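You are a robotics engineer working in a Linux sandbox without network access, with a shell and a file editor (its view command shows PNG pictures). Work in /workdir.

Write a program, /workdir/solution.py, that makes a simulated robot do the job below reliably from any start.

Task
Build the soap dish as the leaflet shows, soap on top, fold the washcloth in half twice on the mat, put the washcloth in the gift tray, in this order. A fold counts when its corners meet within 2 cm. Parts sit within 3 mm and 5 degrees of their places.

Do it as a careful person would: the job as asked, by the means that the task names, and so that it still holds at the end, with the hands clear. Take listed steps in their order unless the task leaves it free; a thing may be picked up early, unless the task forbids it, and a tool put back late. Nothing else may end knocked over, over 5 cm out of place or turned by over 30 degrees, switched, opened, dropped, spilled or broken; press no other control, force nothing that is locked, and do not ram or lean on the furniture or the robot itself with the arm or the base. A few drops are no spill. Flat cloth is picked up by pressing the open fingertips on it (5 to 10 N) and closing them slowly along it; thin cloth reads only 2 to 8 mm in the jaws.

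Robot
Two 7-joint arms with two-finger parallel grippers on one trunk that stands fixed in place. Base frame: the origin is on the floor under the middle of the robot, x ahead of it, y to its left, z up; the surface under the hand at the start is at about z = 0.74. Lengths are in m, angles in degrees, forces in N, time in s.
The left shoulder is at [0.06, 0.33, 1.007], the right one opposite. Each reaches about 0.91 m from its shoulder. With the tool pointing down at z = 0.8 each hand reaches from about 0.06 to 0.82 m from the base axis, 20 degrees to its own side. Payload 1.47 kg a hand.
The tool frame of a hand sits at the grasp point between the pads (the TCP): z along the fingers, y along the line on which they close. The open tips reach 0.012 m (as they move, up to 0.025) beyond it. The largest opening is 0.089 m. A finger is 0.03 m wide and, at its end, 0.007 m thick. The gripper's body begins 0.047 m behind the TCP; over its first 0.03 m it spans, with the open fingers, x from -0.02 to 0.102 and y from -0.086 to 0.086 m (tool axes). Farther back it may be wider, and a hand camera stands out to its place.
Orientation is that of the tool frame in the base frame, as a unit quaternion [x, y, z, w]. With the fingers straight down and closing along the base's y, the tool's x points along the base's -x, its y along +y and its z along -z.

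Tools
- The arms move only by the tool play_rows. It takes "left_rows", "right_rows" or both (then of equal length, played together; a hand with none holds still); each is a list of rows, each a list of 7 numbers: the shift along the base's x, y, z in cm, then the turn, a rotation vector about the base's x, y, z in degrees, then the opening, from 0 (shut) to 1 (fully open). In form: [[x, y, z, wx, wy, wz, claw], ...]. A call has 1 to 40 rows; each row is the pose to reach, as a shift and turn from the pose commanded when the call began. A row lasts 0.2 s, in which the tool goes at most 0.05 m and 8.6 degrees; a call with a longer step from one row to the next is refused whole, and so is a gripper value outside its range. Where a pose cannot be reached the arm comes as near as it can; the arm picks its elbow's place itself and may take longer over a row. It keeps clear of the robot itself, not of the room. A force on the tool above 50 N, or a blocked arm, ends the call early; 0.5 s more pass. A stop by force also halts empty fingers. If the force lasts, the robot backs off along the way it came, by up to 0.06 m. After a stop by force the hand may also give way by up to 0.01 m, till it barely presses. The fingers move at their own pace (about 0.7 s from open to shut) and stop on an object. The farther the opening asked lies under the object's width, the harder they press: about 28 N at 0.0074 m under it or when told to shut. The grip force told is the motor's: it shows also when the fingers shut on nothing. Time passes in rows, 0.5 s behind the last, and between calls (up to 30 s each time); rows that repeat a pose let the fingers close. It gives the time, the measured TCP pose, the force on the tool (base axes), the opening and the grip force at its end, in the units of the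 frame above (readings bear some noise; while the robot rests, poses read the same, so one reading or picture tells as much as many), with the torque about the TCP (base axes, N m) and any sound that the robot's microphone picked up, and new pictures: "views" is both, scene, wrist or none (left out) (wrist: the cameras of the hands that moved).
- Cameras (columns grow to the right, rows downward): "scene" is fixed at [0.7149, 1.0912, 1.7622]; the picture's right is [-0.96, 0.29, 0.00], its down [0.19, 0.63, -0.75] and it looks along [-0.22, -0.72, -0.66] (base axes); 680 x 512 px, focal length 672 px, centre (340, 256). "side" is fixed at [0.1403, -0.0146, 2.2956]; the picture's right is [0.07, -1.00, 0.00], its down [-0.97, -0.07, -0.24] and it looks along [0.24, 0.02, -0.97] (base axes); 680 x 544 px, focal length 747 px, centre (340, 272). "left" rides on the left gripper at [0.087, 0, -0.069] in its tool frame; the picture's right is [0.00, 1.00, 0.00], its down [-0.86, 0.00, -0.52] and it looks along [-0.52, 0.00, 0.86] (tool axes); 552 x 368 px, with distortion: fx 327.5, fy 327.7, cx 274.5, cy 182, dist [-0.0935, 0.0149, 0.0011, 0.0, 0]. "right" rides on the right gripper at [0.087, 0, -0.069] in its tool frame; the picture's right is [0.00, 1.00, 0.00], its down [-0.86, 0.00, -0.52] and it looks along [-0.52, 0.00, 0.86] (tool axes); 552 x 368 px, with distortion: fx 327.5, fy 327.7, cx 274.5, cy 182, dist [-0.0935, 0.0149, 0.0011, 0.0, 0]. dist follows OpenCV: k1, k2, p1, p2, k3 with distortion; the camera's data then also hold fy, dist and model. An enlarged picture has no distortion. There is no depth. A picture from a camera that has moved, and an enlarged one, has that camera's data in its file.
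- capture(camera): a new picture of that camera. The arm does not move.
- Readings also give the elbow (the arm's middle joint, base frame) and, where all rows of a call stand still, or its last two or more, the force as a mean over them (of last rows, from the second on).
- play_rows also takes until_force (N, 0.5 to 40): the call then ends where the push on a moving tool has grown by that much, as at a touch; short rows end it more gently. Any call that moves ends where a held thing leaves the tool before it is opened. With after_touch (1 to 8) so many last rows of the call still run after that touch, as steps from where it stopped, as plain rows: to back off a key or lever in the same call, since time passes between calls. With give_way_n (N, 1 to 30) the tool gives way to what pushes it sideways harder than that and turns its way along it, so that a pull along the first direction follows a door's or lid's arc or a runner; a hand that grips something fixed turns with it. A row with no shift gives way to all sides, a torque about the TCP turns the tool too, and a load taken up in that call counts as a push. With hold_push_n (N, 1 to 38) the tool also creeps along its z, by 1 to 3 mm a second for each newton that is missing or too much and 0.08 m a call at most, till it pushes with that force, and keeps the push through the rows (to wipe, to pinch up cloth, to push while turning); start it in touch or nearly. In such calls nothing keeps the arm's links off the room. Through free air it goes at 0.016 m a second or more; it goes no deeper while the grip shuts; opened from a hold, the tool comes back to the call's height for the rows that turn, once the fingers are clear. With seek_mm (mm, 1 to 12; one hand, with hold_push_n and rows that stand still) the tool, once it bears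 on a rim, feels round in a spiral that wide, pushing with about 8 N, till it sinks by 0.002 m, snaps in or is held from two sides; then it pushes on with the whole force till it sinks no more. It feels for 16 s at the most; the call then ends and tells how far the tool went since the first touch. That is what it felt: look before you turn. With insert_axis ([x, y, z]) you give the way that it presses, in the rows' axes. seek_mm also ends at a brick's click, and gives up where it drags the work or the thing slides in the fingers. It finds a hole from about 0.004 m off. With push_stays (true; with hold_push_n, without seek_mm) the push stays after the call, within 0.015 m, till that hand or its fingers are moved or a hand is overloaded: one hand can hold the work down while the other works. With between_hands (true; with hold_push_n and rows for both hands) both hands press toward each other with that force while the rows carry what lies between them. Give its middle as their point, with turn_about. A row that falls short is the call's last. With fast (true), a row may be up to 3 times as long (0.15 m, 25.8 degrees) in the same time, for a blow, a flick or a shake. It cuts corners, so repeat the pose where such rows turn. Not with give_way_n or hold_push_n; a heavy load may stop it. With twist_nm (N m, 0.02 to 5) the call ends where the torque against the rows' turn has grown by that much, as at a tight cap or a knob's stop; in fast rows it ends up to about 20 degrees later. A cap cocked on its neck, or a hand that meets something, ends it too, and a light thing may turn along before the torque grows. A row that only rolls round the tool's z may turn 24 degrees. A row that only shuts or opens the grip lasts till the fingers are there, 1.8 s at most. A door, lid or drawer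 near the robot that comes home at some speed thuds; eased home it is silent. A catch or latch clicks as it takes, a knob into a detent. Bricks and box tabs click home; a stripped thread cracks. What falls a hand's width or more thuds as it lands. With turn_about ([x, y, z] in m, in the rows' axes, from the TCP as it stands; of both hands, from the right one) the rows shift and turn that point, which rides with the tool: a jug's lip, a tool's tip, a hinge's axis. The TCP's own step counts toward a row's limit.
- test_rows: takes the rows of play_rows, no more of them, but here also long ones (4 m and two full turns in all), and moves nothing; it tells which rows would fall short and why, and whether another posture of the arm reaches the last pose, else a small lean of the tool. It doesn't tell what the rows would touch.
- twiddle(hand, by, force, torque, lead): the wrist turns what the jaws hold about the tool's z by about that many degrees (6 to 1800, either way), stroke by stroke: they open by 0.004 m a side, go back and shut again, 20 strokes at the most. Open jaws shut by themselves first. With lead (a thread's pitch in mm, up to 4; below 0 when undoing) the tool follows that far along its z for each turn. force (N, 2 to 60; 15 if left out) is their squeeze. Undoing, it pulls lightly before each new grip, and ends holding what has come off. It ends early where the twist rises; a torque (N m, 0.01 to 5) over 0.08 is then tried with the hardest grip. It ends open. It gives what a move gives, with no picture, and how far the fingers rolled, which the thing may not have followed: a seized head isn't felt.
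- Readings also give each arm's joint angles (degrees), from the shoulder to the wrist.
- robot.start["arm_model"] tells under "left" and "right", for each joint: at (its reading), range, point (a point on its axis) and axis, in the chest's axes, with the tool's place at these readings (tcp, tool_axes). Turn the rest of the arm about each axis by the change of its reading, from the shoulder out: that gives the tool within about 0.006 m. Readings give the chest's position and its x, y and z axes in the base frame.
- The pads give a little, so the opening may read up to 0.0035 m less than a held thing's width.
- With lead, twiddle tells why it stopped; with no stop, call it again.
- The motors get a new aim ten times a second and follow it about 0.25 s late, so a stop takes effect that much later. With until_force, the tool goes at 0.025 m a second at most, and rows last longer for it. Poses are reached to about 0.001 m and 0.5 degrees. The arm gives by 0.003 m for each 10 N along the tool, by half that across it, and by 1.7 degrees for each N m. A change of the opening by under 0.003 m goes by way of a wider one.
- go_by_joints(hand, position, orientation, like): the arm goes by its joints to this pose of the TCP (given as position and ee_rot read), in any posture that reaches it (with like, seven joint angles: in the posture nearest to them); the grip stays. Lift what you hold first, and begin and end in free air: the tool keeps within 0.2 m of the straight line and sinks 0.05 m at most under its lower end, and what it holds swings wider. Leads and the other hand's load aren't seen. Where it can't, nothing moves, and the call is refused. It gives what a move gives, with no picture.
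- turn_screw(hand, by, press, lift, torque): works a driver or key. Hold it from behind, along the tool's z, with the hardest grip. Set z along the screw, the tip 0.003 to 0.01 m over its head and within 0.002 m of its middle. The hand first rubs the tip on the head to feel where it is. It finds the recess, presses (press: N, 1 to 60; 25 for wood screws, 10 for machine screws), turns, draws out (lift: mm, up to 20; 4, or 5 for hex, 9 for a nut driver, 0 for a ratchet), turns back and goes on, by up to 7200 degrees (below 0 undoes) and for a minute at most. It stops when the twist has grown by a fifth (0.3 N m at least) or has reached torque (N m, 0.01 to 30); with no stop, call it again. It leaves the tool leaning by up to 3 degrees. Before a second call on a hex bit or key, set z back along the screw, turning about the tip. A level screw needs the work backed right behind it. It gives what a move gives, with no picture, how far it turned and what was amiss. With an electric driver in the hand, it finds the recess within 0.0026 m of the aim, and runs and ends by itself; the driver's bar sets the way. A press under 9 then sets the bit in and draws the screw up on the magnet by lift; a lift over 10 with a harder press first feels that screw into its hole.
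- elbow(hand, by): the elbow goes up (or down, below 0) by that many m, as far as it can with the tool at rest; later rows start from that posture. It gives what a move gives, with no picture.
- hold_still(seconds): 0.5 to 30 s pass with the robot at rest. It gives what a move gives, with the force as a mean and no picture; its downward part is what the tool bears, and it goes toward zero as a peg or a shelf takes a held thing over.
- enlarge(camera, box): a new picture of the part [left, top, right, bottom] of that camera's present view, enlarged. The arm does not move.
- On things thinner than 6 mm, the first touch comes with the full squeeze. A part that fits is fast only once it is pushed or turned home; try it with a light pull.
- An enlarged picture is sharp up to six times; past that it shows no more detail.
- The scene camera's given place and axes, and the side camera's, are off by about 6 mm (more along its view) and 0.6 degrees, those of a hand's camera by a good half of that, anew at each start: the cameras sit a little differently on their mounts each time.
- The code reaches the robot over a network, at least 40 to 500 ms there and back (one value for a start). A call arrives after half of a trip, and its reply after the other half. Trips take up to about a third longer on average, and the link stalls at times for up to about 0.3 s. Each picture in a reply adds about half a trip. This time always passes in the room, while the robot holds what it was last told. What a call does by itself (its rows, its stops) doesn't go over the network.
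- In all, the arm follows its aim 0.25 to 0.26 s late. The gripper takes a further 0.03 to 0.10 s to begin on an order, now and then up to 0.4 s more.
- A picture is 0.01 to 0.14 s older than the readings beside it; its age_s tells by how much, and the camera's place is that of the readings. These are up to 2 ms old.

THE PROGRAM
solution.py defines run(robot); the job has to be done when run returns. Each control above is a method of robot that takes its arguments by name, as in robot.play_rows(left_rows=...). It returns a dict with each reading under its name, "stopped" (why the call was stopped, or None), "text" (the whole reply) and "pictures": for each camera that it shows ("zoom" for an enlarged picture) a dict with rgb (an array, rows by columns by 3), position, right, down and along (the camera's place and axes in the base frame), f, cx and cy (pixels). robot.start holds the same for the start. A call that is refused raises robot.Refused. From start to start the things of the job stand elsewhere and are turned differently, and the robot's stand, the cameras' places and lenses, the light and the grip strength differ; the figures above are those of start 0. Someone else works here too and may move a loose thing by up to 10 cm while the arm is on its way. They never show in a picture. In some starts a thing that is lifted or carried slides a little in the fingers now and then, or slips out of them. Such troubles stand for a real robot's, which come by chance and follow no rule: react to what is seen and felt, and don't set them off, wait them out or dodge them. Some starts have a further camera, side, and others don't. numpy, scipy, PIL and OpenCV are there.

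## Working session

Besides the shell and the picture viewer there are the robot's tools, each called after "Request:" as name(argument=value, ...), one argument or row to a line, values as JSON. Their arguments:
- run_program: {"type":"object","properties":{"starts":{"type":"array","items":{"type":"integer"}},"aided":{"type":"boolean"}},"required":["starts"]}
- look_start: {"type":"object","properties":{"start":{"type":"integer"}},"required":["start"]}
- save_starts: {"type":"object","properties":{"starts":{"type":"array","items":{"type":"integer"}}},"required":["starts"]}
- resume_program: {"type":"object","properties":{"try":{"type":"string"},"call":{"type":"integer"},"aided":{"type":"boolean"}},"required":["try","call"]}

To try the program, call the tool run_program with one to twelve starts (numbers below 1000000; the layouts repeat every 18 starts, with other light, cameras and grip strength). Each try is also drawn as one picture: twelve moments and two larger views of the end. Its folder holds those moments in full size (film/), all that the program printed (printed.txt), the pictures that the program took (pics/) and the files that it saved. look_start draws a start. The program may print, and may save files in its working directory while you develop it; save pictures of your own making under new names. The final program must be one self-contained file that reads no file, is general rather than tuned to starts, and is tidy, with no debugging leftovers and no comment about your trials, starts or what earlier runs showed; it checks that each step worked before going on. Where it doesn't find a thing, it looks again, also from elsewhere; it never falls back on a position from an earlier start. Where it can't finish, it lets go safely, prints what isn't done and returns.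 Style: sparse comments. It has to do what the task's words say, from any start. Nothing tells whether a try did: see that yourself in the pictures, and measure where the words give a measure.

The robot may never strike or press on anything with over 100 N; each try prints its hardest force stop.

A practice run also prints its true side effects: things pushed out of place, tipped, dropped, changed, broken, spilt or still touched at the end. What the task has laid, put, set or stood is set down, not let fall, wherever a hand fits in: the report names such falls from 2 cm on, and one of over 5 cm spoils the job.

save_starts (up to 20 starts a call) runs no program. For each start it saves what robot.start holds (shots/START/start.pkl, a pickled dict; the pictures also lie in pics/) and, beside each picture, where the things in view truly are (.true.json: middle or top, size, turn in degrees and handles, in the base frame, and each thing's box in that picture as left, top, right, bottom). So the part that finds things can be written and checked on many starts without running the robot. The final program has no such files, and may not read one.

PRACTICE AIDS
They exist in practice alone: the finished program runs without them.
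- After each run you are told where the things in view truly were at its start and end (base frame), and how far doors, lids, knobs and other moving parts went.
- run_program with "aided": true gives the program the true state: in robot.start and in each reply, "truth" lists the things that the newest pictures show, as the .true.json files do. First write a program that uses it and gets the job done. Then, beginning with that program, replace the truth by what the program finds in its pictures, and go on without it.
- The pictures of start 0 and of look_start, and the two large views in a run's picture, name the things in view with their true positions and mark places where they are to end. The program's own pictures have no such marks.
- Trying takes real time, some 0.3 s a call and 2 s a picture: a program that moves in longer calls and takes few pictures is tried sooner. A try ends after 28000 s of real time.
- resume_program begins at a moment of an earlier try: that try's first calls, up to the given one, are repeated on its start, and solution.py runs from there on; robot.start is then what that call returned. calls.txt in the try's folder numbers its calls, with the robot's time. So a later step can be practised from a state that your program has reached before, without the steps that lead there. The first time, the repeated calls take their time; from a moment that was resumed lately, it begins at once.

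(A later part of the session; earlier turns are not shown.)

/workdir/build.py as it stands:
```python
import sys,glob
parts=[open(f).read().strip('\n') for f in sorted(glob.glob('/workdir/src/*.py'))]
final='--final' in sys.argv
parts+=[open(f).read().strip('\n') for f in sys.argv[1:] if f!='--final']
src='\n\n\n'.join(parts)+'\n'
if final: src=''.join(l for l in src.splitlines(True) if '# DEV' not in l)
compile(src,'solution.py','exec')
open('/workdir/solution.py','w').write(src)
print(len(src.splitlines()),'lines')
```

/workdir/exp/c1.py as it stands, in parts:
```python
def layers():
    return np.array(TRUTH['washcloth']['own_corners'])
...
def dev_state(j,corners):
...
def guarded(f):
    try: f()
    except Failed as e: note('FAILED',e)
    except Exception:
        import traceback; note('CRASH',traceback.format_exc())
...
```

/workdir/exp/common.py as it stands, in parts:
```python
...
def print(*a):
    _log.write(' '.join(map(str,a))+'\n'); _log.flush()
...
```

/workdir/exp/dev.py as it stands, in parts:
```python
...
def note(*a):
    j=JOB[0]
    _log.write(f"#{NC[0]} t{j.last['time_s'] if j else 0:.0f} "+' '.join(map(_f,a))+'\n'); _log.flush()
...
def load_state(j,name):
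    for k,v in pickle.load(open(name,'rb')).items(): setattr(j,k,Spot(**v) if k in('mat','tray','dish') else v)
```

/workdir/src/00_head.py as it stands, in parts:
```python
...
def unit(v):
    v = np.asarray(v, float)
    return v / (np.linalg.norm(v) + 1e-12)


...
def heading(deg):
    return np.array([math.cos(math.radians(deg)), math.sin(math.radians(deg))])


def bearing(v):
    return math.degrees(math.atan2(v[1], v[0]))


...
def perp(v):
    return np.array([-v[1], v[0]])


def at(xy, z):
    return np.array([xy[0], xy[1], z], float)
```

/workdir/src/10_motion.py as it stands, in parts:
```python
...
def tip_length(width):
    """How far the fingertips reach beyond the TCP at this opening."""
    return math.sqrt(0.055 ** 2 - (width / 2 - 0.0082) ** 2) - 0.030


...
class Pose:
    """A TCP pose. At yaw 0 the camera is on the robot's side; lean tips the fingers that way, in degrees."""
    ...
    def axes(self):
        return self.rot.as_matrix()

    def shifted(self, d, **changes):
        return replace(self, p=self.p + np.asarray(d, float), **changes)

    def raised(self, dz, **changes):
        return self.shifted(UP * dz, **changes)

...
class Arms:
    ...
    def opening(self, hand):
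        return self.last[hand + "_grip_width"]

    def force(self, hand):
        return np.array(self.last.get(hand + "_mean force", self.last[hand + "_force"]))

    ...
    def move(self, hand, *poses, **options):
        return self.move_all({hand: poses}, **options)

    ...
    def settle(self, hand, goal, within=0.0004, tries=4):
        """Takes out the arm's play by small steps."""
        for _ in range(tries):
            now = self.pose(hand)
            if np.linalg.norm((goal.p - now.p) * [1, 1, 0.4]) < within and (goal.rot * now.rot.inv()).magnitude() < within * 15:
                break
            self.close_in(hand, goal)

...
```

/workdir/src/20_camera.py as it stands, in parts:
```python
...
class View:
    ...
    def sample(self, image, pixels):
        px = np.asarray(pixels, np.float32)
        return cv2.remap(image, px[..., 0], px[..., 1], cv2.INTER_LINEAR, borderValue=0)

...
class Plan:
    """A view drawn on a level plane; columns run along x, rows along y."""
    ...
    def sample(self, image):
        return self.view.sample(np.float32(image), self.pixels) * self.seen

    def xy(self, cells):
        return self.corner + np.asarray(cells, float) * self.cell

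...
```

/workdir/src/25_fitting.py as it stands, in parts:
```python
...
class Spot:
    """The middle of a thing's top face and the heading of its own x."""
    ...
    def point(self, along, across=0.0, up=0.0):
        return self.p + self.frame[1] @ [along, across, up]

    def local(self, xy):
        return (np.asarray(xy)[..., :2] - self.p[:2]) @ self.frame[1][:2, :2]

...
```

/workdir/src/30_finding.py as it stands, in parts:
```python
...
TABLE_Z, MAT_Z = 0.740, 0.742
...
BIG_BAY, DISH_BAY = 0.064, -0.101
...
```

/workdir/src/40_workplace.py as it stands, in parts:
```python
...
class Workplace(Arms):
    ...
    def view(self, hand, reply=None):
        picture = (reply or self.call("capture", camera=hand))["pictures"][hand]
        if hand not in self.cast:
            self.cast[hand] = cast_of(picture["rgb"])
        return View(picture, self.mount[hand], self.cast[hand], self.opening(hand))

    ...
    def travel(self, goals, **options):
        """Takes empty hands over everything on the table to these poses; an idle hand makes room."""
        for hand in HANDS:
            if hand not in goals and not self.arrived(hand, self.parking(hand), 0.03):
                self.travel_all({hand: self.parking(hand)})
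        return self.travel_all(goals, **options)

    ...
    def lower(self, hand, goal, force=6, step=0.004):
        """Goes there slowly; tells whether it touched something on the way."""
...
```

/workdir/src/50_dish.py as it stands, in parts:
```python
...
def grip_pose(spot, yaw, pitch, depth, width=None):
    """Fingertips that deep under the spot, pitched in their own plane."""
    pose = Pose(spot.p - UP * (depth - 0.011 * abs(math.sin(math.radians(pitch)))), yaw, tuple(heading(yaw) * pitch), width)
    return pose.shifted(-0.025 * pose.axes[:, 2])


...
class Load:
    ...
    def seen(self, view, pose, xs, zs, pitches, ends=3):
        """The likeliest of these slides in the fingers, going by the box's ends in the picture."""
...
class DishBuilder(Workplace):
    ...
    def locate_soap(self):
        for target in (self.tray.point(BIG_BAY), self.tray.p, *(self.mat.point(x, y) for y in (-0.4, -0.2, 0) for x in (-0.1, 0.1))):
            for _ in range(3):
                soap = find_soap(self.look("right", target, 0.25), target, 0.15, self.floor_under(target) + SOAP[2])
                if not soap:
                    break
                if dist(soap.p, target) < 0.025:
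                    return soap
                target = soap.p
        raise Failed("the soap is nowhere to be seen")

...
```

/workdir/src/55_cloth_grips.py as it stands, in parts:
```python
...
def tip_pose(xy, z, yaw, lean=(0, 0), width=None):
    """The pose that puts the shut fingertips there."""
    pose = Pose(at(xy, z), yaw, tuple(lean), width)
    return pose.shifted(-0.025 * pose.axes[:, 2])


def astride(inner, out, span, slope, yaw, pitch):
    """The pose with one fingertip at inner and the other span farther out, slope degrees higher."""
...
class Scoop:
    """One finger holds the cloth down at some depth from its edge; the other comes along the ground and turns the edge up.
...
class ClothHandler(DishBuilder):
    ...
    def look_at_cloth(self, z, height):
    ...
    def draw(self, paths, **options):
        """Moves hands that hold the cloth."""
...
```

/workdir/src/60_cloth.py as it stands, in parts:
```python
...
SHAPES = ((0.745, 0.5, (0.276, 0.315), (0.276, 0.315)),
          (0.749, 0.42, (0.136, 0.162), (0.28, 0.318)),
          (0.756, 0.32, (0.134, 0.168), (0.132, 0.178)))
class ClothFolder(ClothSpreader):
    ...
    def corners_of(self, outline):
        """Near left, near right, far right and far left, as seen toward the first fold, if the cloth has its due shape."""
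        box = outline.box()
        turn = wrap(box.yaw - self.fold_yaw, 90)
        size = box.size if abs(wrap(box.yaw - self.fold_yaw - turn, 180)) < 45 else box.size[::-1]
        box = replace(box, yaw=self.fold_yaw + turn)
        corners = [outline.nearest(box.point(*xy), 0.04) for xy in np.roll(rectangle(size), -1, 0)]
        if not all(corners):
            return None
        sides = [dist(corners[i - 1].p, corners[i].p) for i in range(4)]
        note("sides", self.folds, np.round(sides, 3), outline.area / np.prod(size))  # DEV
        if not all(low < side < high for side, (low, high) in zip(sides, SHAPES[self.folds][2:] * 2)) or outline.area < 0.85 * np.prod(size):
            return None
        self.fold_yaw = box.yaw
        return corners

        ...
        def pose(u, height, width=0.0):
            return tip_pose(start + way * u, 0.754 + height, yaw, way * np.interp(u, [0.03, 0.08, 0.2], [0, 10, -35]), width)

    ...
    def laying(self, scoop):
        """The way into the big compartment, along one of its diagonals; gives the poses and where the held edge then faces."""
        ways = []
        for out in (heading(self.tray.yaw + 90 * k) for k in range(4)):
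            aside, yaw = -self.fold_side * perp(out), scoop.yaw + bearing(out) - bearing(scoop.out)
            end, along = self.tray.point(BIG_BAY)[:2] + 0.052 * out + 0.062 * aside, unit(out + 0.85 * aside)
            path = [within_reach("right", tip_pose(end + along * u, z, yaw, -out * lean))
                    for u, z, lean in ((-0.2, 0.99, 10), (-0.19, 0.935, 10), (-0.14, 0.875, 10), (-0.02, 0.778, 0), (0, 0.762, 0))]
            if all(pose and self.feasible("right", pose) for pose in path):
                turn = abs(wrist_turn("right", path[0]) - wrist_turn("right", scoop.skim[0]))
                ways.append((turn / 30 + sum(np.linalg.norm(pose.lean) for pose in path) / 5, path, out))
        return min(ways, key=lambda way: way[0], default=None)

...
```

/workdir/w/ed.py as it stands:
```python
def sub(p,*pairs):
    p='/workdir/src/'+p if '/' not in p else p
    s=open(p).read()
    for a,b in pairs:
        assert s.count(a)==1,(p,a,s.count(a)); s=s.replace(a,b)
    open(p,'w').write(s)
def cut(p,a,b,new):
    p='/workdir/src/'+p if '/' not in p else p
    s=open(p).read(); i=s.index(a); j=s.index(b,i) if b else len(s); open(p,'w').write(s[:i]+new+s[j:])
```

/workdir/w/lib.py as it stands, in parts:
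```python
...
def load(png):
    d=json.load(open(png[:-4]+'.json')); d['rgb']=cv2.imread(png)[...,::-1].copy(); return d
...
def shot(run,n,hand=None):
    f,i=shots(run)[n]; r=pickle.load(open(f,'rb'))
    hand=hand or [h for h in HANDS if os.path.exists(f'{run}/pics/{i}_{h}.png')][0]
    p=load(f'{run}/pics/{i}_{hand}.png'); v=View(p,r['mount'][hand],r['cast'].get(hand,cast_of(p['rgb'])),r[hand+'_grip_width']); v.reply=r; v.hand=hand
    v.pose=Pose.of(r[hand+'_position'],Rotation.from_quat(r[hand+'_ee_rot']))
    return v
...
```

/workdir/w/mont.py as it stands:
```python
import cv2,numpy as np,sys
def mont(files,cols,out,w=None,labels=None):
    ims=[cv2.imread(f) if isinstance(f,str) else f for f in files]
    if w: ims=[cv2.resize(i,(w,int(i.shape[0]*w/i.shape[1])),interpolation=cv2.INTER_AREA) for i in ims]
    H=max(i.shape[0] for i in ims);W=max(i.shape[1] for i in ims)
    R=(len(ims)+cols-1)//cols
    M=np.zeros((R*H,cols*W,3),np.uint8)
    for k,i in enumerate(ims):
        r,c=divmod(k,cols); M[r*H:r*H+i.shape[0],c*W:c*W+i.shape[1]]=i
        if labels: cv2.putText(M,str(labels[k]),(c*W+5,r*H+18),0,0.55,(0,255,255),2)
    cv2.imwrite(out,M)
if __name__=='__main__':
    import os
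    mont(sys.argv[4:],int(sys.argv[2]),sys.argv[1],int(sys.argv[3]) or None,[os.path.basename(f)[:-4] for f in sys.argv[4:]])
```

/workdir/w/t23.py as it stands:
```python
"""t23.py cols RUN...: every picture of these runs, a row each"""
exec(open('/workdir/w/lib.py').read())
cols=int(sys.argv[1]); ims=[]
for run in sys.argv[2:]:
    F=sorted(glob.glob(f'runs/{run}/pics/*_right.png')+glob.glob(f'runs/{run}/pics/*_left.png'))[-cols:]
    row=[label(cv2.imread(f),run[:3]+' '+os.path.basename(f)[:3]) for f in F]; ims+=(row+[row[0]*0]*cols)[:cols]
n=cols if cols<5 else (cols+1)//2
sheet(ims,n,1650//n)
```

View /workdir/runs/051_start8/film.png

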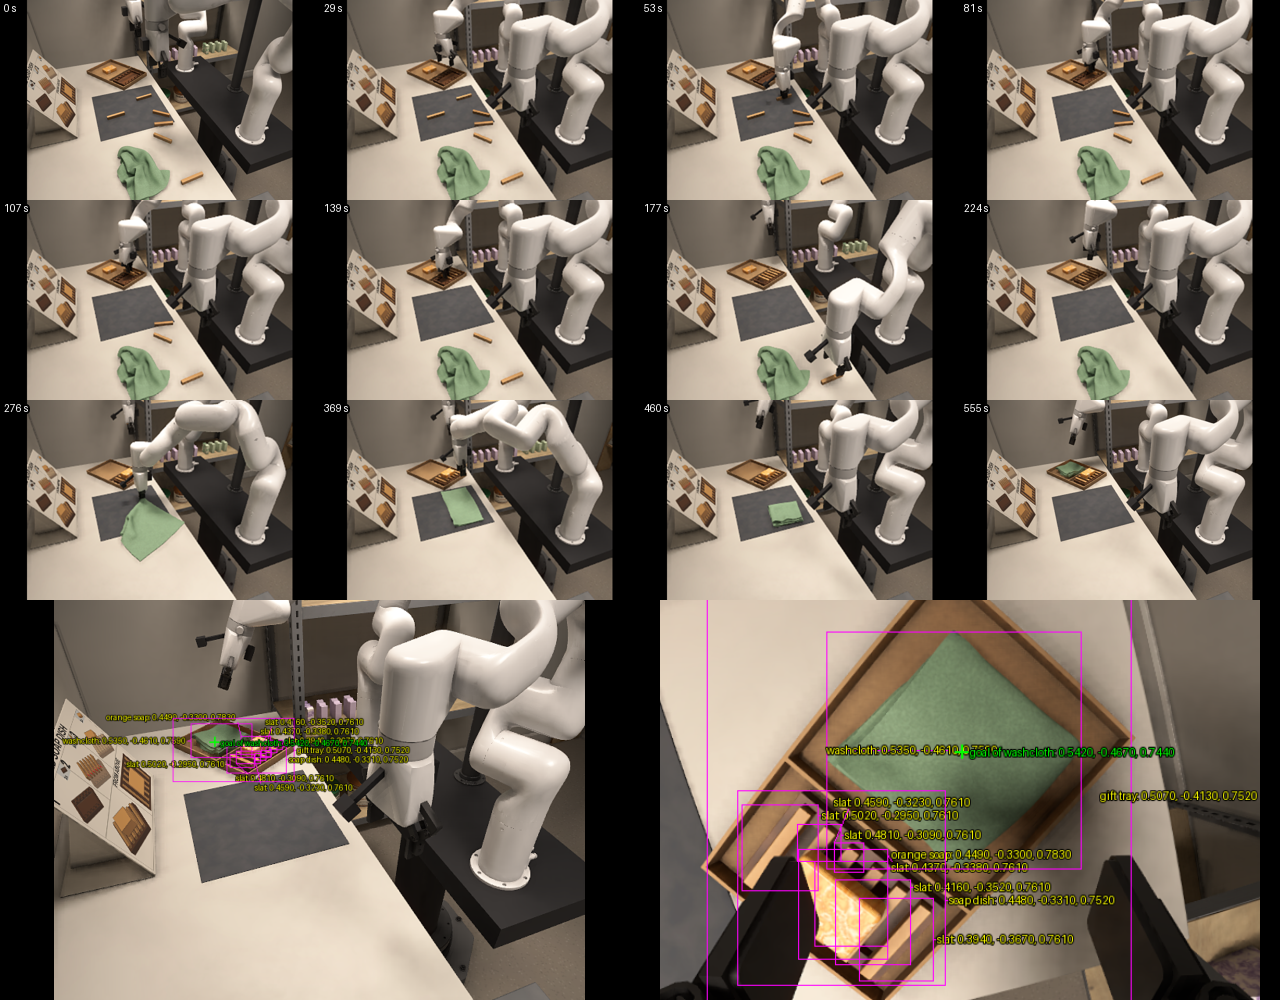

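```bash
cd /workdir && cat > w/t26.py <<'EOF'
exec(open('/workdir/w/lib.py').read())
def table_edge(view, mat, y):
    plan = Plan(view, (mat.p[0] - 0.22, y), (0.04, 0.25), TABLE_Z)
    level = cv2.GaussianBlur(plan.sample(view.log[..., 1]), (0, 0), 1)
    rows = plan.seen.all(1) & (plan.green.max(1) < 0.5) & (plan.warm.max(1) < 0.9)
    slope = np.gradient(np.median(level[rows], 0))
    return plan.xy([slope.argmax(), 0])[0], slope.max(), rows.sum(), np.round(slope[slope.argmax()-4:slope.argmax()+5],2)
for s,ns in ((0,(201,214)),(1,(335,348)),(5,(228,243)),(8,(177,189)),(11,(220,233)),(12,(262,274)),(14,(171,186)),(16,(222,252))):
    for n in ns:
        v=shot(f'runs/051_start{s}',n); st=pickle.load(open(f'runs/051_start{s}/state{n}.pkl','rb')); mat=Spot(**st['mat'])
        e=table_edge(v,mat,st['cloth_at'][1]); print(s,n,round((e[0]-mat.p[0])*1000,1),round(v.origin[0]-e[0],2),e[2:], round(mat.p[0]*1000,1))
EOF
python3 w/t26.py
```

```text
0 201 -214.0 0.14 (np.int64(463), array([0.01, 0.04, 0.11, 0.19, 0.21, 0.16, 0.08, 0.03, 0.01],
      dtype=float32)) 562.3
0 214 -214.0 0.15 (np.int64(225), array([0.01, 0.05, 0.12, 0.22, 0.25, 0.16, 0.06, 0.02, 0.  ],
      dtype=float32)) 562.3
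1 335 -215.0 0.15 (np.int64(438), array([0.  , 0.02, 0.07, 0.14, 0.19, 0.16, 0.11, 0.07, 0.04],
      dtype=float32)) 611.8
1 348 -214.0 0.2 (np.int64(117), array([0.02, 0.07, 0.2 , 0.29, 0.3 , 0.24, 0.11, 0.02, 0.  ],
      dtype=float32)) 611.8
5 228 -214.0 0.09 (np.int64(167), array([0.01, 0.04, 0.09, 0.12, 0.13, 0.09, 0.05, 0.02, 0.01],
      dtype=float32)) 712.9
5 243 -213.0 0.09 (np.int64(211), array([0.  , 0.01, 0.03, 0.08, 0.12, 0.08, 0.04, 0.01, 0.  ],
      dtype=float32)) 712.9
8 177 -213.0 0.15 (np.int64(468), array([0.01, 0.05, 0.13, 0.21, 0.24, 0.2 , 0.13, 0.05, 0.01],
      dtype=float32)) 512.6
8 189 -213.0 0.16 (np.int64(233), array([-0.01, -0.  ,  0.04,  0.13,  0.24,  0.24,  0.18,  0.12,  0.05],
      dtype=float32)) 512.6
11 220 -214.0 0.15 (np.int64(496), array([0.01, 0.03, 0.07, 0.12, 0.14, 0.12, 0.08, 0.05, 0.03],
      dtype=float32)) 662.0
11 233 -214.0 0.16 (np.int64(285), array([-0.  ,  0.02,  0.06,  0.16,  0.23,  0.19,  0.09,  0.03,  0.01],
      dtype=float32)) 662.0
12 262 -213.0 0.15 (np.int64(459), array([0.04, 0.09, 0.1 , 0.11, 0.14, 0.13, 0.06, 0.02, 0.  ],
      dtype=float32)) 611.5
12 274 -214.0 0.12 (np.int64(362), array([0.01, 0.03, 0.09, 0.16, 0.18, 0.14, 0.06, 0.01, 0.  ],
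      dtype=float32)) 611.5
14 171 -216.0 0.22 (np.int64(298), array([-0.  ,  0.02,  0.07,  0.2 ,  0.28,  0.21,  0.11,  0.05,  0.01],
      dtype=float32)) 511.9
14 186 -260.0 0.29 (np.int64(0), array([], dtype=float32)) 511.9
16 222 -215.0 0.17 (np.int64(428), array([0.02, 0.06, 0.13, 0.22, 0.24, 0.18, 0.14, 0.1 , 0.04],
      dtype=float32)) 511.9
16 252 -215.0 0.16 (np.int64(231), array([-0.  ,  0.03,  0.12,  0.22,  0.25,  0.22,  0.13,  0.05,  0.01],
      dtype=float32)) 511.9
numpy/_core/fromnumeric.py:3860: RuntimeWarning: Mean of empty slice.
  return _methods._mean(a, axis=axis, dtype=dtype,
numpy/_core/_methods.py:136: RuntimeWarning: invalid value encountered in divide
  ret = um.true_divide(
```

```bash
cd /workdir && cat > exp/c6.py <<'EOF'
def variant():
    L=open('/workdir/w/queue.txt').read().strip().split('\n'); open('/workdir/w/queue.txt','w').write('\n'.join(L[1:]))
    note('==',L[0]); return eval(L[0])
ORDER=[]
def yz(j,h):
    P=j.pose(h); return np.round((layers()[ORDER]-P.p)@P.axes*1000).astype(int).tolist()
def from_below(tip,out,span,lean,yaw,pitch=0):
    return astride(tip-at(out*math.cos(math.radians(lean)),-math.sin(math.radians(lean)))*span,out,span,-lean,yaw,pitch)
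def run(robot):
    j=ClothFolder(robot); JOB[0]=j; V=variant(); load_state(j,'/workdir/runs/'+V['st']+'.pkl')
    for t in robot.start['truth']: TRUTH[t['name']]=t
    ORDER[:]=np.argsort(layers()[:,2]); side=j.fold_side; h='right'; ex=j.mat.p[0]-0.215
    def look():
        o=j.look_at_cloth(*SHAPES[2][:2]); c=j.corners_of(o); dev_state(j,c); return c
    def push():
        c=look(); far=(c[2].p+c[3].p)[:2]/2; near=c[side<0].p[:2]; out=heading(j.fold_yaw+180)
        start=tip_pose(far-out*0.028,0.743,j.fold_yaw+180,width=0.08).raised(tip_length(0.08)-0.025)
        j.travel({h:start.raised(0.06)}); j.move(h,start.raised(0.012),step=0.02); j.lower(h,start.raised(-0.006),3,0.003)
        a=j.aim[h].raised(0.0025); note('push from',a,start)
        end=Pose(np.array([ex-V.get('over',0.03)+(near-far)@out+0.015,a.p[1],a.p[2]]),180)
        j.move(h,a,a.shifted(at(out*0.02,0)),end,end,step=0.008,views='wrist')
        j.move(h,end.shifted([0.008,0,0.002]),end.shifted([0.01,0,0.06]),step=0.02)
        j.cloth_at=j.cloth_at[:2]+(end.p-a.p)[:2]
    def grasp():
        c=look(); k=c[side<0]; out=heading(180); L=V.get('lean',45); yaw=180-90*side; yaw=V.get('yaw',90)
        edge=k.p[:2]+[0,-side*V.get('inset',0.02)]; note('overhang',ex-edge[0],(ex-layers()[ORDER][:,0])*1000)
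        def P(u,z,span): return from_below(at(edge+out*u,TABLE_Z+z),out,span,L,yaw,V.get('pitch',0))
        dp=V.get('deep',0.012)
        j.travel({h:P(0.03,0.06,0.085)},views='wrist'); note('pre',j.last[h+'_joint angles'],j.last[h+'_elbow'])
        j.move(h,P(0.03,-0.005,0.085),P(0.012,-0.025,0.085),P(0.012,-0.025,0.085),step=0.015); j.settle(h,P(0.012,-0.025,0.085),0.001,2)
        j.move(h,P(-dp,-dp-0.009,0.085),P(-dp,-dp-0.009,0.085),step=0.006,views='wrist'); note('under',j.force(h),yz(j,h))
        top=V.get('top',0.008)
        j.move(h,P(-dp-0.002,-0.005,0.08),P(-dp-0.008,top,0.06),step=0.005,views='wrist'); note('risen',j.force(h),yz(j,h))
        j.move(h,*[P(-dp-0.008,top,w) for w in (0.05,0.04,0.032,0.024,0.016,0.009,0.002,0,0)],views='wrist'); note('shut',j.opening(h),j.force(h),yz(j,h))
        hold=edge-out*0.025; inward=unit(j.cloth_at[:2]-k.p[:2])
        j.draw({h:[tip_pose(hold+inward*u,z,yaw,-out*l) for u,z,l in((0.005,0.785,L),(0.04,0.86,25),(0.07,0.95,10),(0.07,0.99,10))]},step=0.025,views='wrist'); note('lift',j.opening(h),yz(j,h))
        _,path,o2=j.laying(Scoop(at(edge,0.74),out,yaw,0,0)); j.fold_yaw,j.cloth_at=bearing(-o2),j.tray.point(BIG_BAY)
        path[-2:]=[tip_pose((q.p+0.025*q.axes[:,2])[:2],(q.p+0.025*q.axes[:,2])[2],q.yaw,-o2*V.get('lay',0)) for q in path[-2:]]
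        j.draw({h:path[:1]*3},step=0.03); j.draw({h:path[1:]},step=0.015,views='wrist'); note('laid',j.force(h),yz(j,h))
        j.move(h,*[path[-1].shifted(at(o2*u,up),width=w) for u,up,w in((0.006,0,0.02),(0.014,0.004,0.03),(0.03,0.018,0.03),(0.04,0.07,0.03))],step=0.012)
        look(); note('bay',Spot(j.tray.point(BIG_BAY),bearing(o2)).local(j.cloth_at)*1000)
    def probe():
        p=Pose(np.array([ex-0.03,-0.15,0.752]),90,width=0.0); j.travel({h:p}); j.lower(h,p.shifted([0.04,0,0]),3,0.003); note('table edge',(j.pose(h).p[0]-j.mat.p[0])*1000,j.force(h)); j.move(h,p,p.raised(0.1))
    def f():
        if V.get('push',1): push()
        grasp()
        if V.get('probe'): probe()
    guarded(f)
EOF
python3 build.py exp/dev.py exp/c1.py exp/c6.py; echo "dict(st='051_start8/state189',probe=1)" > w/queue.txt; sed -n '186,192p' runs/051_start8/calls.txt | cut -c1-150
```

```text
2091 lines
186 386.7 s play_rows
187 388.0 s play_rows
188 390.6 s play_rows
189 392.7 s play_rows
190 394.3 s elbow
191 396.7 s play_rows
192 398.4 s play_rows
```

Request:
resume_program(
  try="051_start8",
  call=189,
  aided=true,
)

```text
start 8: the program ran to its end; ended at 436 s after 23 calls; force stops 1, the hardest at 50 N; side effects: none; picture: runs/052_start8/film.png
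truly, at the start (base frame, m): slat middle [0.38, 0.064, 0.75], turned 48.0 degrees; slat middle [0.432, 0.218, 0.748], turned -141.0 degrees; slat middle [0.419, -0.098, 0.75], turned 96.0 degrees; slat middle [0.402, 0.439, 0.748], turned 94.0 degrees; slat middle [0.592, 0.0, 0.75], turned -85.0 degrees; slat middle [0.395, 0.137, 0.75], turned 78.0 degrees; orange soap middle [0.542, -0.467, 0.757], turned 25.0 degrees; washcloth middle [0.58, 0.342, 0.76], its own corners [[0.583, 0.341, 0.743], [0.632, 0.234, 0.743], [0.465, 0.377, 0.743], [0.625, 0.48, 0.744]], 34% lying open; mat top [0.512, -0.04, 0.742], turned 90.0 degrees; gift tray inside top [0.542, -0.467, 0.744], turned -147.0 degrees; soap dish middle [0.452, -0.328, 0.752], turned 33.0 degrees; gift tray middle [0.507, -0.413, 0.752], turned 33.0 degrees
truly, at the end (base frame, m): slat middle [0.437, -0.338, 0.761], turned 34.0 degrees; slat middle [0.481, -0.309, 0.761], turned -146.0 degrees; slat middle [0.394, -0.367, 0.761], turned 34.0 degrees; slat middle [0.502, -0.295, 0.761], turned 34.0 degrees; slat middle [0.416, -0.352, 0.761], turned -146.0 degrees; slat middle [0.459, -0.323, 0.761], turned 34.0 degrees; orange soap middle [0.449, -0.331, 0.783], turned 34.0 degrees; washcloth middle [0.371, 0.037, 0.754], its own corners [[0.31, 0.12, 0.749], [0.314, 0.119, 0.757], [0.311, 0.107, 0.765], [0.314, 0.11, 0.743]], 27% lying open; mat top [0.512, -0.04, 0.742], turned 90.0 degrees; gift tray inside top [0.542, -0.467, 0.744], turned -147.0 degrees
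```

```bash
cd /workdir; grep -vE "TRUE|sides|cloth " runs/052_start8/log.txt | cut -c1-220; python3 w/t23.py 8 052_start8
```

```text
#0 t393 == dict(st='051_start8/state189',probe=1)
#1 t394 elbow left -28.74 [-0.3 -23.5 36.2 144.9 24.9 33 -18]
#2 t396 STATE 2 True order [3, 0, 1, 2] along [0, 10, 9, -2] across [0, -2, 3, 5] z [5, 12, 19, 29] xy 13 xyz 25
#7 t406 push from P<554.1,34.3,760.6 y177.0 l0.0,0.0> P<554.9,33.8,757.9 y177.0 l0.0,0.0>
#12 t419 elbow left -54.02 [35.3 -24.9 28.8 143.5 -13.5 53 82.4]
#13 t422 STATE 2 True order [3, 0, 1, 2] along [0, 9, 9, -3] across [0, -5, -1, -3] z [3, 9, 17, 25] xy 13 xyz 22
#13 t422 overhang -0.01471 [-16.38 -12.38 -16.38 -13.38]
#15 t428 short [right] None [[P<302.8,95.6,849.1 y89.8 l44.7,0.1> P<303.2,98.0,839.2 y90.0 l45.0,0.0> [-30.8 -44.1 103.6 137 -4.3 21.5 175.2]]]
#16 t429 elbow right -41.77 [-30.8 -44.1 103.6 137.1 -4.3 21.5 175.1]
#17 t430 short [right] None [[P<303.1,95.2,849.0 y89.8 l44.7,0.1> P<303.2,98.0,839.2 y90.0 l45.0,0.0> [-30.8 -44.1 103.6 137.1 -4.3 21.5 175.1]]]
#19 t433 elbow right -49.91 [-19.2 -38 88.4 134.7 -8.7 31.9 170.9]
#20 t435 short [right] None [[P<303.3,98.8,859.6 y89.7 l45.3,-0.2> P<303.2,98.0,839.2 y90.0 l45.0,0.0> [-29.7 -44.7 102.1 136.1 -3 23.2 173.6]]]
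#21 t436 FAILED the right arm does not get to [0.3  0.1  0.84]
```

View /workdir/w/a.png

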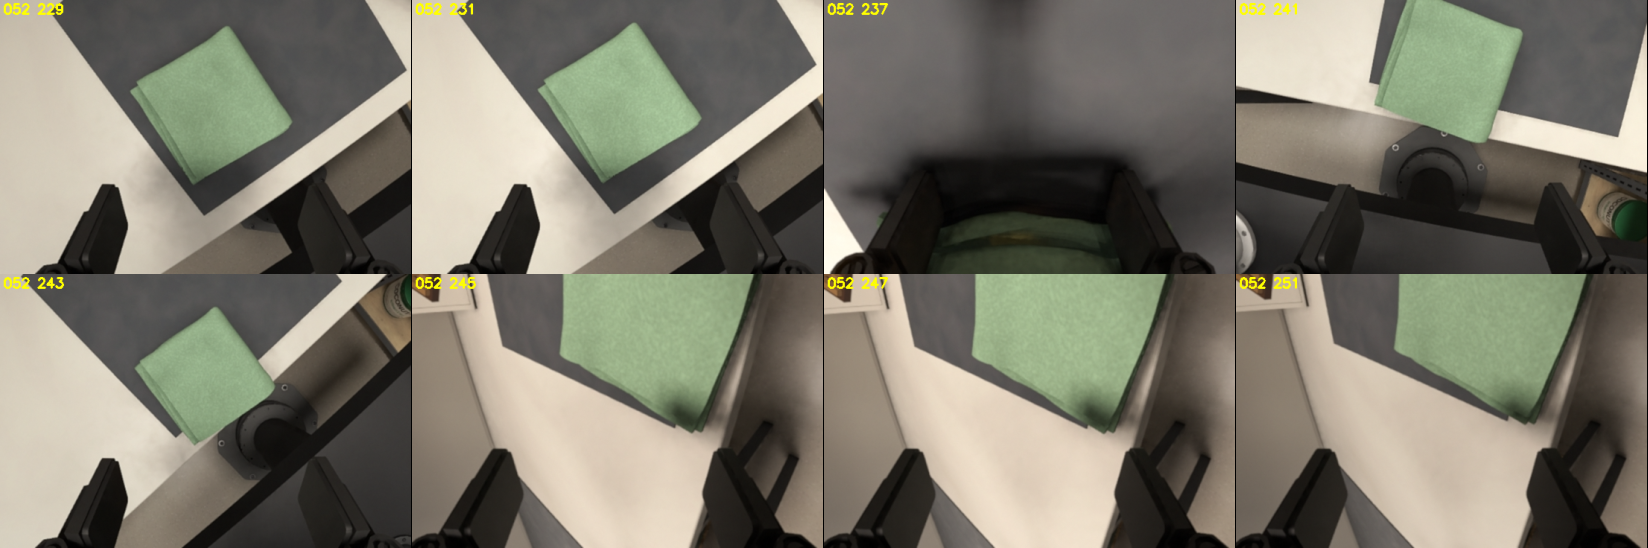

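```bash
cd /workdir && python3 - <<'EOF'
exec(open('/workdir/w/ed.py').read())
cut('/workdir/exp/c6.py',"    def push():","    def grasp():","""    def push(c):
        t=V.get('at',.42); a,b=(c[3],c[2])[::side]; far=(a.p*(1-t)+b.p*t)[:2]; near=c[side<0].p[:2]; out=heading(180)
        start=tip_pose(far-out*0.022,0.743,270,width=0.0); need=near[0]-ex+V.get('over',0.03)
        j.travel({h:start.raised(0.06)}); j.move(h,start.raised(0.012),step=0.02); j.lower(h,start.raised(-0.006),3,0.003)
        a=j.aim[h].raised(0.002); note('push from',a,start,need)
        end=a.shifted(at(out*(need+0.015),0))
        j.move(h,a,end,end,step=0.008,views='wrist')
        j.move(h,end.shifted([0.008,0,0.002]),end.shifted([0.01,0,0.06]),step=0.02)
        j.cloth_at=j.cloth_at[:2]+(end.p-a.p)[:2]
""")
sub('/workdir/exp/c6.py',("def grasp():\n        c=look(); k=","def grasp(c):\n        k="),("""        if V.get('push',1): push()
        grasp()
""","""        for _ in range(3):
            c=look(); note('overhang',ex-c[side<0].p[0],j.fold_yaw)
            if ex-c[side<0].p[0]>V.get('over',.03)-.008: break
            push(c)
        grasp(c)
"""))
EOF
python3 build.py exp/dev.py exp/c1.py exp/c6.py; echo "dict(st='051_start8/state189',probe=1,yaw=270)" > w/queue.txt
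```

```text
2094 lines
```

Request:
resume_program(
  try="051_start8",
  call=189,
  aided=true,
)

```text
start 8: the program ran to its end; ended at 418 s after 11 calls; force stops 0; side effects: none; picture: runs/053_start8/film.png
truly, at the start (base frame, m): slat middle [0.38, 0.064, 0.75], turned 48.0 degrees; slat middle [0.432, 0.218, 0.748], turned -141.0 degrees; slat middle [0.419, -0.098, 0.75], turned 96.0 degrees; slat middle [0.402, 0.439, 0.748], turned 94.0 degrees; slat middle [0.592, 0.0, 0.75], turned -85.0 degrees; slat middle [0.395, 0.137, 0.75], turned 78.0 degrees; orange soap middle [0.542, -0.467, 0.757], turned 25.0 degrees; washcloth middle [0.58, 0.342, 0.76], its own corners [[0.583, 0.341, 0.743], [0.632, 0.234, 0.743], [0.465, 0.377, 0.743], [0.625, 0.48, 0.744]], 34% lying open; mat top [0.512, -0.04, 0.742], turned 90.0 degrees; gift tray inside top [0.542, -0.467, 0.744], turned -147.0 degrees; soap dish middle [0.452, -0.328, 0.752], turned 33.0 degrees; gift tray middle [0.507, -0.413, 0.752], turned 33.0 degrees
truly, at the end (base frame, m): slat middle [0.437, -0.338, 0.761], turned 34.0 degrees; slat middle [0.481, -0.309, 0.761], turned -146.0 degrees; slat middle [0.394, -0.367, 0.761], turned 34.0 degrees; slat middle [0.502, -0.295, 0.761], turned 34.0 degrees; slat middle [0.416, -0.352, 0.761], turned -146.0 degrees; slat middle [0.459, -0.323, 0.761], turned 34.0 degrees; orange soap middle [0.449, -0.331, 0.783], turned 34.0 degrees; washcloth middle [0.359, 0.033, 0.754], its own corners [[0.278, 0.097, 0.748], [0.28, 0.095, 0.756], [0.281, 0.081, 0.764], [0.286, 0.091, 0.739]], 25% lying open; mat top [0.512, -0.04, 0.742], turned 90.0 degrees; gift tray inside top [0.542, -0.467, 0.744], turned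 -147.0 degrees; gift tray middle [0.507, -0.413, 0.752], turned 33.0 degrees; soap dish middle [0.448, -0.331, 0.752], turned 34.0 degrees
```

```bash
cd /workdir; grep -vE "TRUE|sides|cloth " runs/053_start8/log.txt | cut -c1-220; python3 w/t23.py 12 053_start8
```

```text
#0 t393 == dict(st='051_start8/state189',probe=1,yaw=270)
#1 t394 elbow left -28.74 [-0.3 -23.5 36.2 144.9 24.9 33 -18]
#2 t396 STATE 2 True order [3, 0, 1, 2] along [0, 10, 9, -2] across [0, -2, 3, 5] z [5, 12, 19, 29] xy 13 xyz 25
#2 t396 overhang -0.08899 -2.923
#7 t406 push from P<549.0,46.8,768.4 y-89.8 l-0.0,0.2> P<549.3,46.9,768.0 y270.0 l0.0,0.0> 0.119
#11 t418 STATE 2 False order [3, 0, 1, 2] along [0, 6, 4, -10] across [0, -8, -6, -4] z [-1, 8, 16, 24] xy 16 xyz 27
#11 t418 CRASH Traceback (most recent call last):
  File "solution.py", line 2033, in guarded
    try: f()
         ~^^
  File "solution.py", line 2089, in f
    c=look(); note('overhang',ex-c[side<0].p[0],j.fold_yaw)
                                 ~^^^^^^^^
TypeError: 'NoneType' object is not subscriptable
```

View /workdir/w/a.png

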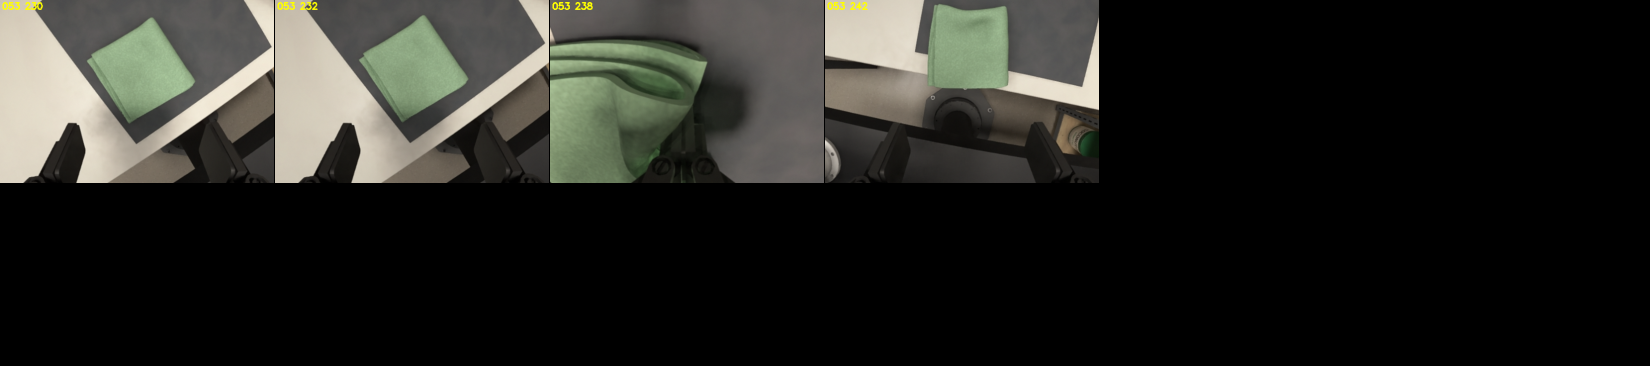

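```bash
cd /workdir && python3 - <<'EOF'
exec(open('/workdir/w/ed.py').read())
sub('/workdir/exp/c6.py',("def run(robot):\n","SHAPES=SHAPES[:2]+((0.756,0.32,(0.11,0.19),(0.11,0.19)),)\ndef run(robot):\n"),("(need+0.015)","(need+0.024)"))
sub('60_cloth.py',("outline.area < 0.85 * np.prod(size)","outline.area < 0.8 * np.prod(size)"))
EOF
python3 build.py exp/dev.py exp/c1.py exp/c6.py; echo "dict(st='051_start8/state189',probe=1,yaw=270)" > w/queue.txt; grep sides runs/053_start8/log.txt
```

```text
2095 lines
#2 t396 sides 2 [0.142 0.152 0.147 0.146] 0.932
#11 t418 sides 2 [0.147 0.151 0.146 0.13] 0.9019
```

Request:
resume_program(
  try="051_start8",
  call=189,
  aided=true,
)

```text
start 8: the program ran to its end; ended at 467 s after 30 calls; force stops 0; side effects: none; picture: runs/054_start8/film.png
truly, at the start (base frame, m): slat middle [0.38, 0.064, 0.75], turned 48.0 degrees; slat middle [0.432, 0.218, 0.748], turned -141.0 degrees; slat middle [0.419, -0.098, 0.75], turned 96.0 degrees; slat middle [0.402, 0.439, 0.748], turned 94.0 degrees; slat middle [0.592, 0.0, 0.75], turned -85.0 degrees; slat middle [0.395, 0.137, 0.75], turned 78.0 degrees; orange soap middle [0.542, -0.467, 0.757], turned 25.0 degrees; washcloth middle [0.58, 0.342, 0.76], its own corners [[0.583, 0.341, 0.743], [0.632, 0.234, 0.743], [0.465, 0.377, 0.743], [0.625, 0.48, 0.744]], 34% lying open; mat top [0.512, -0.04, 0.742], turned 90.0 degrees; gift tray inside top [0.542, -0.467, 0.744], turned -147.0 degrees; soap dish middle [0.452, -0.328, 0.752], turned 33.0 degrees; gift tray middle [0.507, -0.413, 0.752], turned 33.0 degrees
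truly, at the end (base frame, m): slat middle [0.437, -0.338, 0.761], turned 34.0 degrees; slat middle [0.481, -0.309, 0.761], turned -146.0 degrees; slat middle [0.394, -0.366, 0.761], turned 34.0 degrees; slat middle [0.502, -0.295, 0.761], turned 34.0 degrees; slat middle [0.416, -0.352, 0.761], turned -146.0 degrees; slat middle [0.459, -0.323, 0.761], turned 34.0 degrees; orange soap middle [0.449, -0.33, 0.783], turned 34.0 degrees; washcloth middle [0.551, -0.442, 0.756], its own corners [[0.57, -0.337, 0.753], [0.568, -0.342, 0.76], [0.557, -0.35, 0.77], [0.567, -0.347, 0.747]], 27% lying open; mat top [0.512, -0.04, 0.742], turned 90.0 degrees; gift tray inside top [0.542, -0.467, 0.744], turned -147.0 degrees; soap dish middle [0.448, -0.331, 0.752], turned 34.0 degrees; gift tray middle [0.507, -0.413, 0.752], turned 33.0 degrees
```

```bash
cd /workdir; grep -vE "TRUE|sides|cloth " runs/054_start8/log.txt | cut -c1-220; python3 w/t23.py 10 054_start8
```

```text
#0 t393 == dict(st='051_start8/state189',probe=1,yaw=270)
#1 t394 elbow left -28.74 [-0.3 -23.5 36.2 144.9 24.9 33 -18]
#2 t396 STATE 2 True order [3, 0, 1, 2] along [0, 10, 9, -2] across [0, -2, 3, 5] z [5, 12, 19, 29] xy 13 xyz 25
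#2 t396 overhang -0.08899 -2.923
#7 t406 push from P<549.0,46.8,768.4 y-89.8 l-0.0,0.2> P<549.3,46.9,768.0 y270.0 l0.0,0.0> 0.119
#12 t420 elbow left -56.35 [39.6 -26.7 26.8 145 -13.3 53.8 82.4]
#13 t422 STATE 2 True order [3, 0, 1, 2] along [0, 8, 6, -9] across [0, -8, -7, -9] z [-5, 4, 13, 23] xy 17 xyz 31
#13 t422 overhang 0.02409 13.69
#13 t422 overhang 0.02409 [17.62 27.62 25.62 24.62]
#15 t428 pre [-21.4 -39.7 100.2 143.6 -14.7 23 7.1] [-0.0997 -0.2096 1.224]
#19 t435 under [0.2 0 0.6] [[16 -36 -2] [22 -36 -15] [20 -28 -20] [5 -21 -27]]
#20 t437 risen [0.6 -0.3 0.1] [[16 -27 8] [19 -26 -10] [17 -19 -14] [3 -14 -14]]
#21 t440 shut 0.0107 [1.9 -1.4 7.1] [[15 -5 12] [19 -3 -7] [17 3 -9] [3 3 -9]]
#22 t443 lift 0.0099 [[16 -4 11] [20 -2 -7] [18 3 -9] [4 3 -10]]
#24 t454 laid [-1.7 -2.7 2.8] [[17 -4 11] [21 -2 -6] [17 3 -8] [1 2 -9]]
#26 t459 STATE 2 True order [3, 0, 1, 2] along [0, 9, 4, -10] across [0, -6, -3, -4] z [7, 13, 20, 30] xy 18 xyz 25
#26 t459 bay [15.41 -14.29]
#29 t466 table edge -228.8 [-0.2 -0.4 0.5]
```

View /workdir/w/a.png

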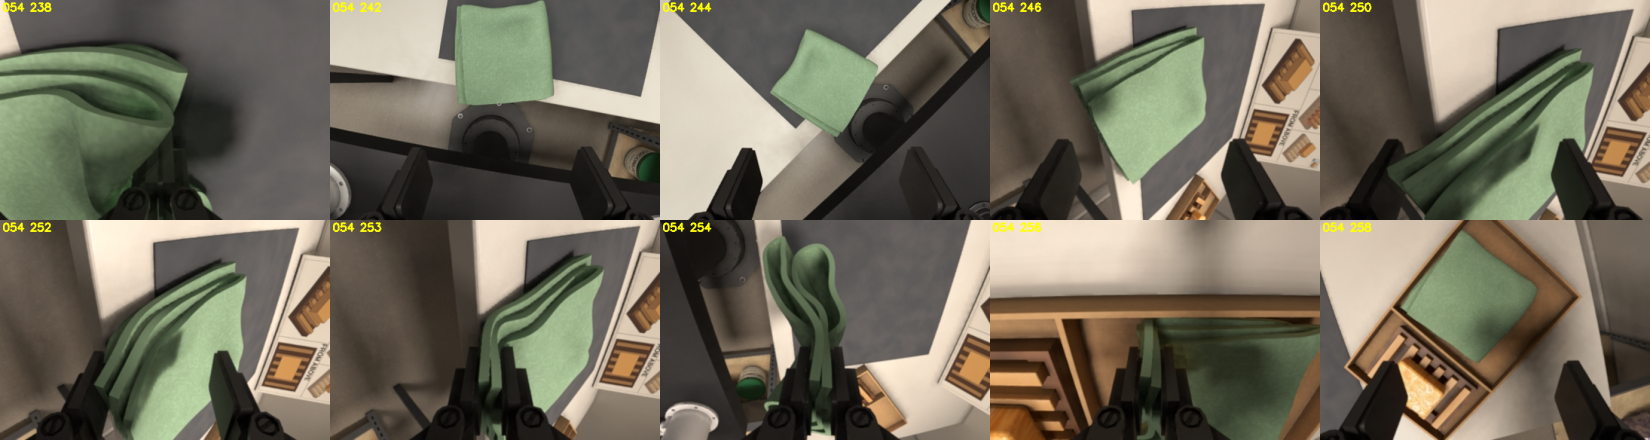

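```bash
cd /workdir
python3 - <<'EOF'
exec(open('/workdir/w/ed.py').read())
cut('/workdir/exp/c6.py',"    def push(c):","    def grasp(c):","""    def push(c,more):
        t=V.get('at',.5); a,b=(c[3],c[2])[::side]; far=(a.p*(1-t)+b.p*t)[:2]; near=c[side<0].p[:2]; out=heading(180); w=V.get('w',.08)
        start=grip_pose(Spot(at(far-heading(j.fold_yaw+180)*0.026,0.743),0),j.fold_yaw+180,V.get('pp',0),0,w); start=start.shifted(start.axes[:,2]*(0.025-tip_length(w))); need=near[0]-ex+V.get('over',0.03)
        j.travel({h:start.raised(0.06)}); j.move(h,start.raised(0.012),step=0.02); j.lower(h,start.raised(-0.006),3,0.003)
        a=j.aim[h].raised(V.get('up',.001)); note('push from',a,start,need)
        yaw=180+V.get('turn',0)*side
        end=a.shifted(at(out*(need+more),0),yaw=yaw,lean=tuple(heading(yaw)*V.get('pp',0)))
        j.move(h,a,end,end,step=0.008,views='wrist'); note('pushed',j.force(h),(ex-layers()[ORDER][:,0])*1000)
        j.move(h,end.shifted([0.015,0,0.002]),end.shifted([0.025,0,0.06]),step=0.02)
        j.cloth_at=j.cloth_at[:2]+at(out*need,0)[:2]
""")
sub('/workdir/exp/c6.py',("push(c)\n        grasp(c)","push(c,V.get('more',.035))\n            if V.get('only'): return look()\n        grasp(c)"),
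 ("k=c[side<0]; out=heading(180); L=V.get('lean',45); yaw=180-90*side; yaw=V.get('yaw',90)","k=c[side<0]; out=heading(180+j.fold_yaw); L=V.get('lean',45); yaw=j.fold_yaw-90*side"),
 ("edge=k.p[:2]+[0,-side*V.get('inset',0.02)]","edge=k.p[:2]+side*perp(out)*V.get('inset',0.022)"))
sub('60_cloth.py',("0.052 * out + 0.062 * aside","0.038 * out + 0.056 * aside"))
EOF
python3 build.py exp/dev.py exp/c1.py exp/c6.py; cat > w/queue.txt <<'EOF'
dict(st='051_start8/state189',only=1,at=.46)
dict(st='051_start8/state189',only=1,at=.46,pp=30)
dict(st='051_start8/state189',only=1,at=.46,pp=-25)
EOF
```

```text
2097 lines
```

Request:
resume_program(
  try="051_start8",
  call=189,
  aided=true,
)

```text
start 8: the program ran to its end; ended at 418 s after 11 calls; force stops 0; side effects: none; picture: runs/055_start8/film.png
truly, at the start (base frame, m): slat middle [0.38, 0.064, 0.75], turned 48.0 degrees; slat middle [0.432, 0.218, 0.748], turned -141.0 degrees; slat middle [0.419, -0.098, 0.75], turned 96.0 degrees; slat middle [0.402, 0.439, 0.748], turned 94.0 degrees; slat middle [0.592, 0.0, 0.75], turned -85.0 degrees; slat middle [0.395, 0.137, 0.75], turned 78.0 degrees; orange soap middle [0.542, -0.467, 0.757], turned 25.0 degrees; washcloth middle [0.58, 0.342, 0.76], its own corners [[0.583, 0.341, 0.743], [0.632, 0.234, 0.743], [0.465, 0.377, 0.743], [0.625, 0.48, 0.744]], 34% lying open; mat top [0.512, -0.04, 0.742], turned 90.0 degrees; gift tray inside top [0.542, -0.467, 0.744], turned -147.0 degrees; soap dish middle [0.452, -0.328, 0.752], turned 33.0 degrees; gift tray middle [0.507, -0.413, 0.752], turned 33.0 degrees
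truly, at the end (base frame, m): slat middle [0.437, -0.338, 0.761], turned 34.0 degrees; slat middle [0.481, -0.309, 0.761], turned -146.0 degrees; slat middle [0.394, -0.367, 0.761], turned 34.0 degrees; slat middle [0.502, -0.295, 0.761], turned 34.0 degrees; slat middle [0.416, -0.352, 0.761], turned -146.0 degrees; slat middle [0.459, -0.323, 0.761], turned 34.0 degrees; orange soap middle [0.449, -0.331, 0.783], turned 34.0 degrees; washcloth middle [0.347, 0.038, 0.753], its own corners [[0.279, 0.116, 0.745], [0.283, 0.115, 0.755], [0.28, 0.103, 0.763], [0.284, 0.105, 0.737]], 26% lying open; mat top [0.512, -0.04, 0.742], turned 90.0 degrees; gift tray inside top [0.542, -0.467, 0.744], turned -147.0 degrees; gift tray middle [0.507, -0.413, 0.752], turned 33.0 degrees; soap dish middle [0.448, -0.331, 0.752], turned 34.0 degrees
```

Request:
resume_program(
  try="051_start8",
  call=189,
  aided=true,
)

```text
start 8: the program ran to its end; ended at 408 s after 12 calls; force stops 0; side effects: none; picture: runs/056_start8/film.png
truly, at the start (base frame, m): slat middle [0.38, 0.064, 0.75], turned 48.0 degrees; slat middle [0.432, 0.218, 0.748], turned -141.0 degrees; slat middle [0.419, -0.098, 0.75], turned 96.0 degrees; slat middle [0.402, 0.439, 0.748], turned 94.0 degrees; slat middle [0.592, 0.0, 0.75], turned -85.0 degrees; slat middle [0.395, 0.137, 0.75], turned 78.0 degrees; orange soap middle [0.542, -0.467, 0.757], turned 25.0 degrees; washcloth middle [0.58, 0.342, 0.76], its own corners [[0.583, 0.341, 0.743], [0.632, 0.234, 0.743], [0.465, 0.377, 0.743], [0.625, 0.48, 0.744]], 34% lying open; mat top [0.512, -0.04, 0.742], turned 90.0 degrees; gift tray inside top [0.542, -0.467, 0.744], turned -147.0 degrees; soap dish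 middle [0.452, -0.328, 0.752], turned 33.0 degrees; gift tray middle [0.507, -0.413, 0.752], turned 33.0 degrees
truly, at the end (base frame, m): slat middle [0.437, -0.338, 0.761], turned 34.0 degrees; slat middle [0.481, -0.309, 0.761], turned -146.0 degrees; slat middle [0.394, -0.367, 0.761], turned 34.0 degrees; slat middle [0.502, -0.295, 0.761], turned 34.0 degrees; slat middle [0.416, -0.352, 0.761], turned -146.0 degrees; slat middle [0.459, -0.323, 0.761], turned 34.0 degrees; orange soap middle [0.449, -0.331, 0.783], turned 34.0 degrees; washcloth middle [0.452, 0.038, 0.755], its own corners [[0.386, 0.117, 0.752], [0.39, 0.116, 0.759], [0.392, 0.105, 0.769], [0.387, 0.107, 0.745]], 26% lying open; mat top [0.512, -0.04, 0.742], turned 90.0 degrees; gift tray inside top [0.542, -0.467, 0.744], turned -147.0 degrees; leaflet middle [0.864, -0.135, 0.873], turned -93.0 degrees; soap dish middle [0.448, -0.331, 0.752], turned 34.0 degrees
```

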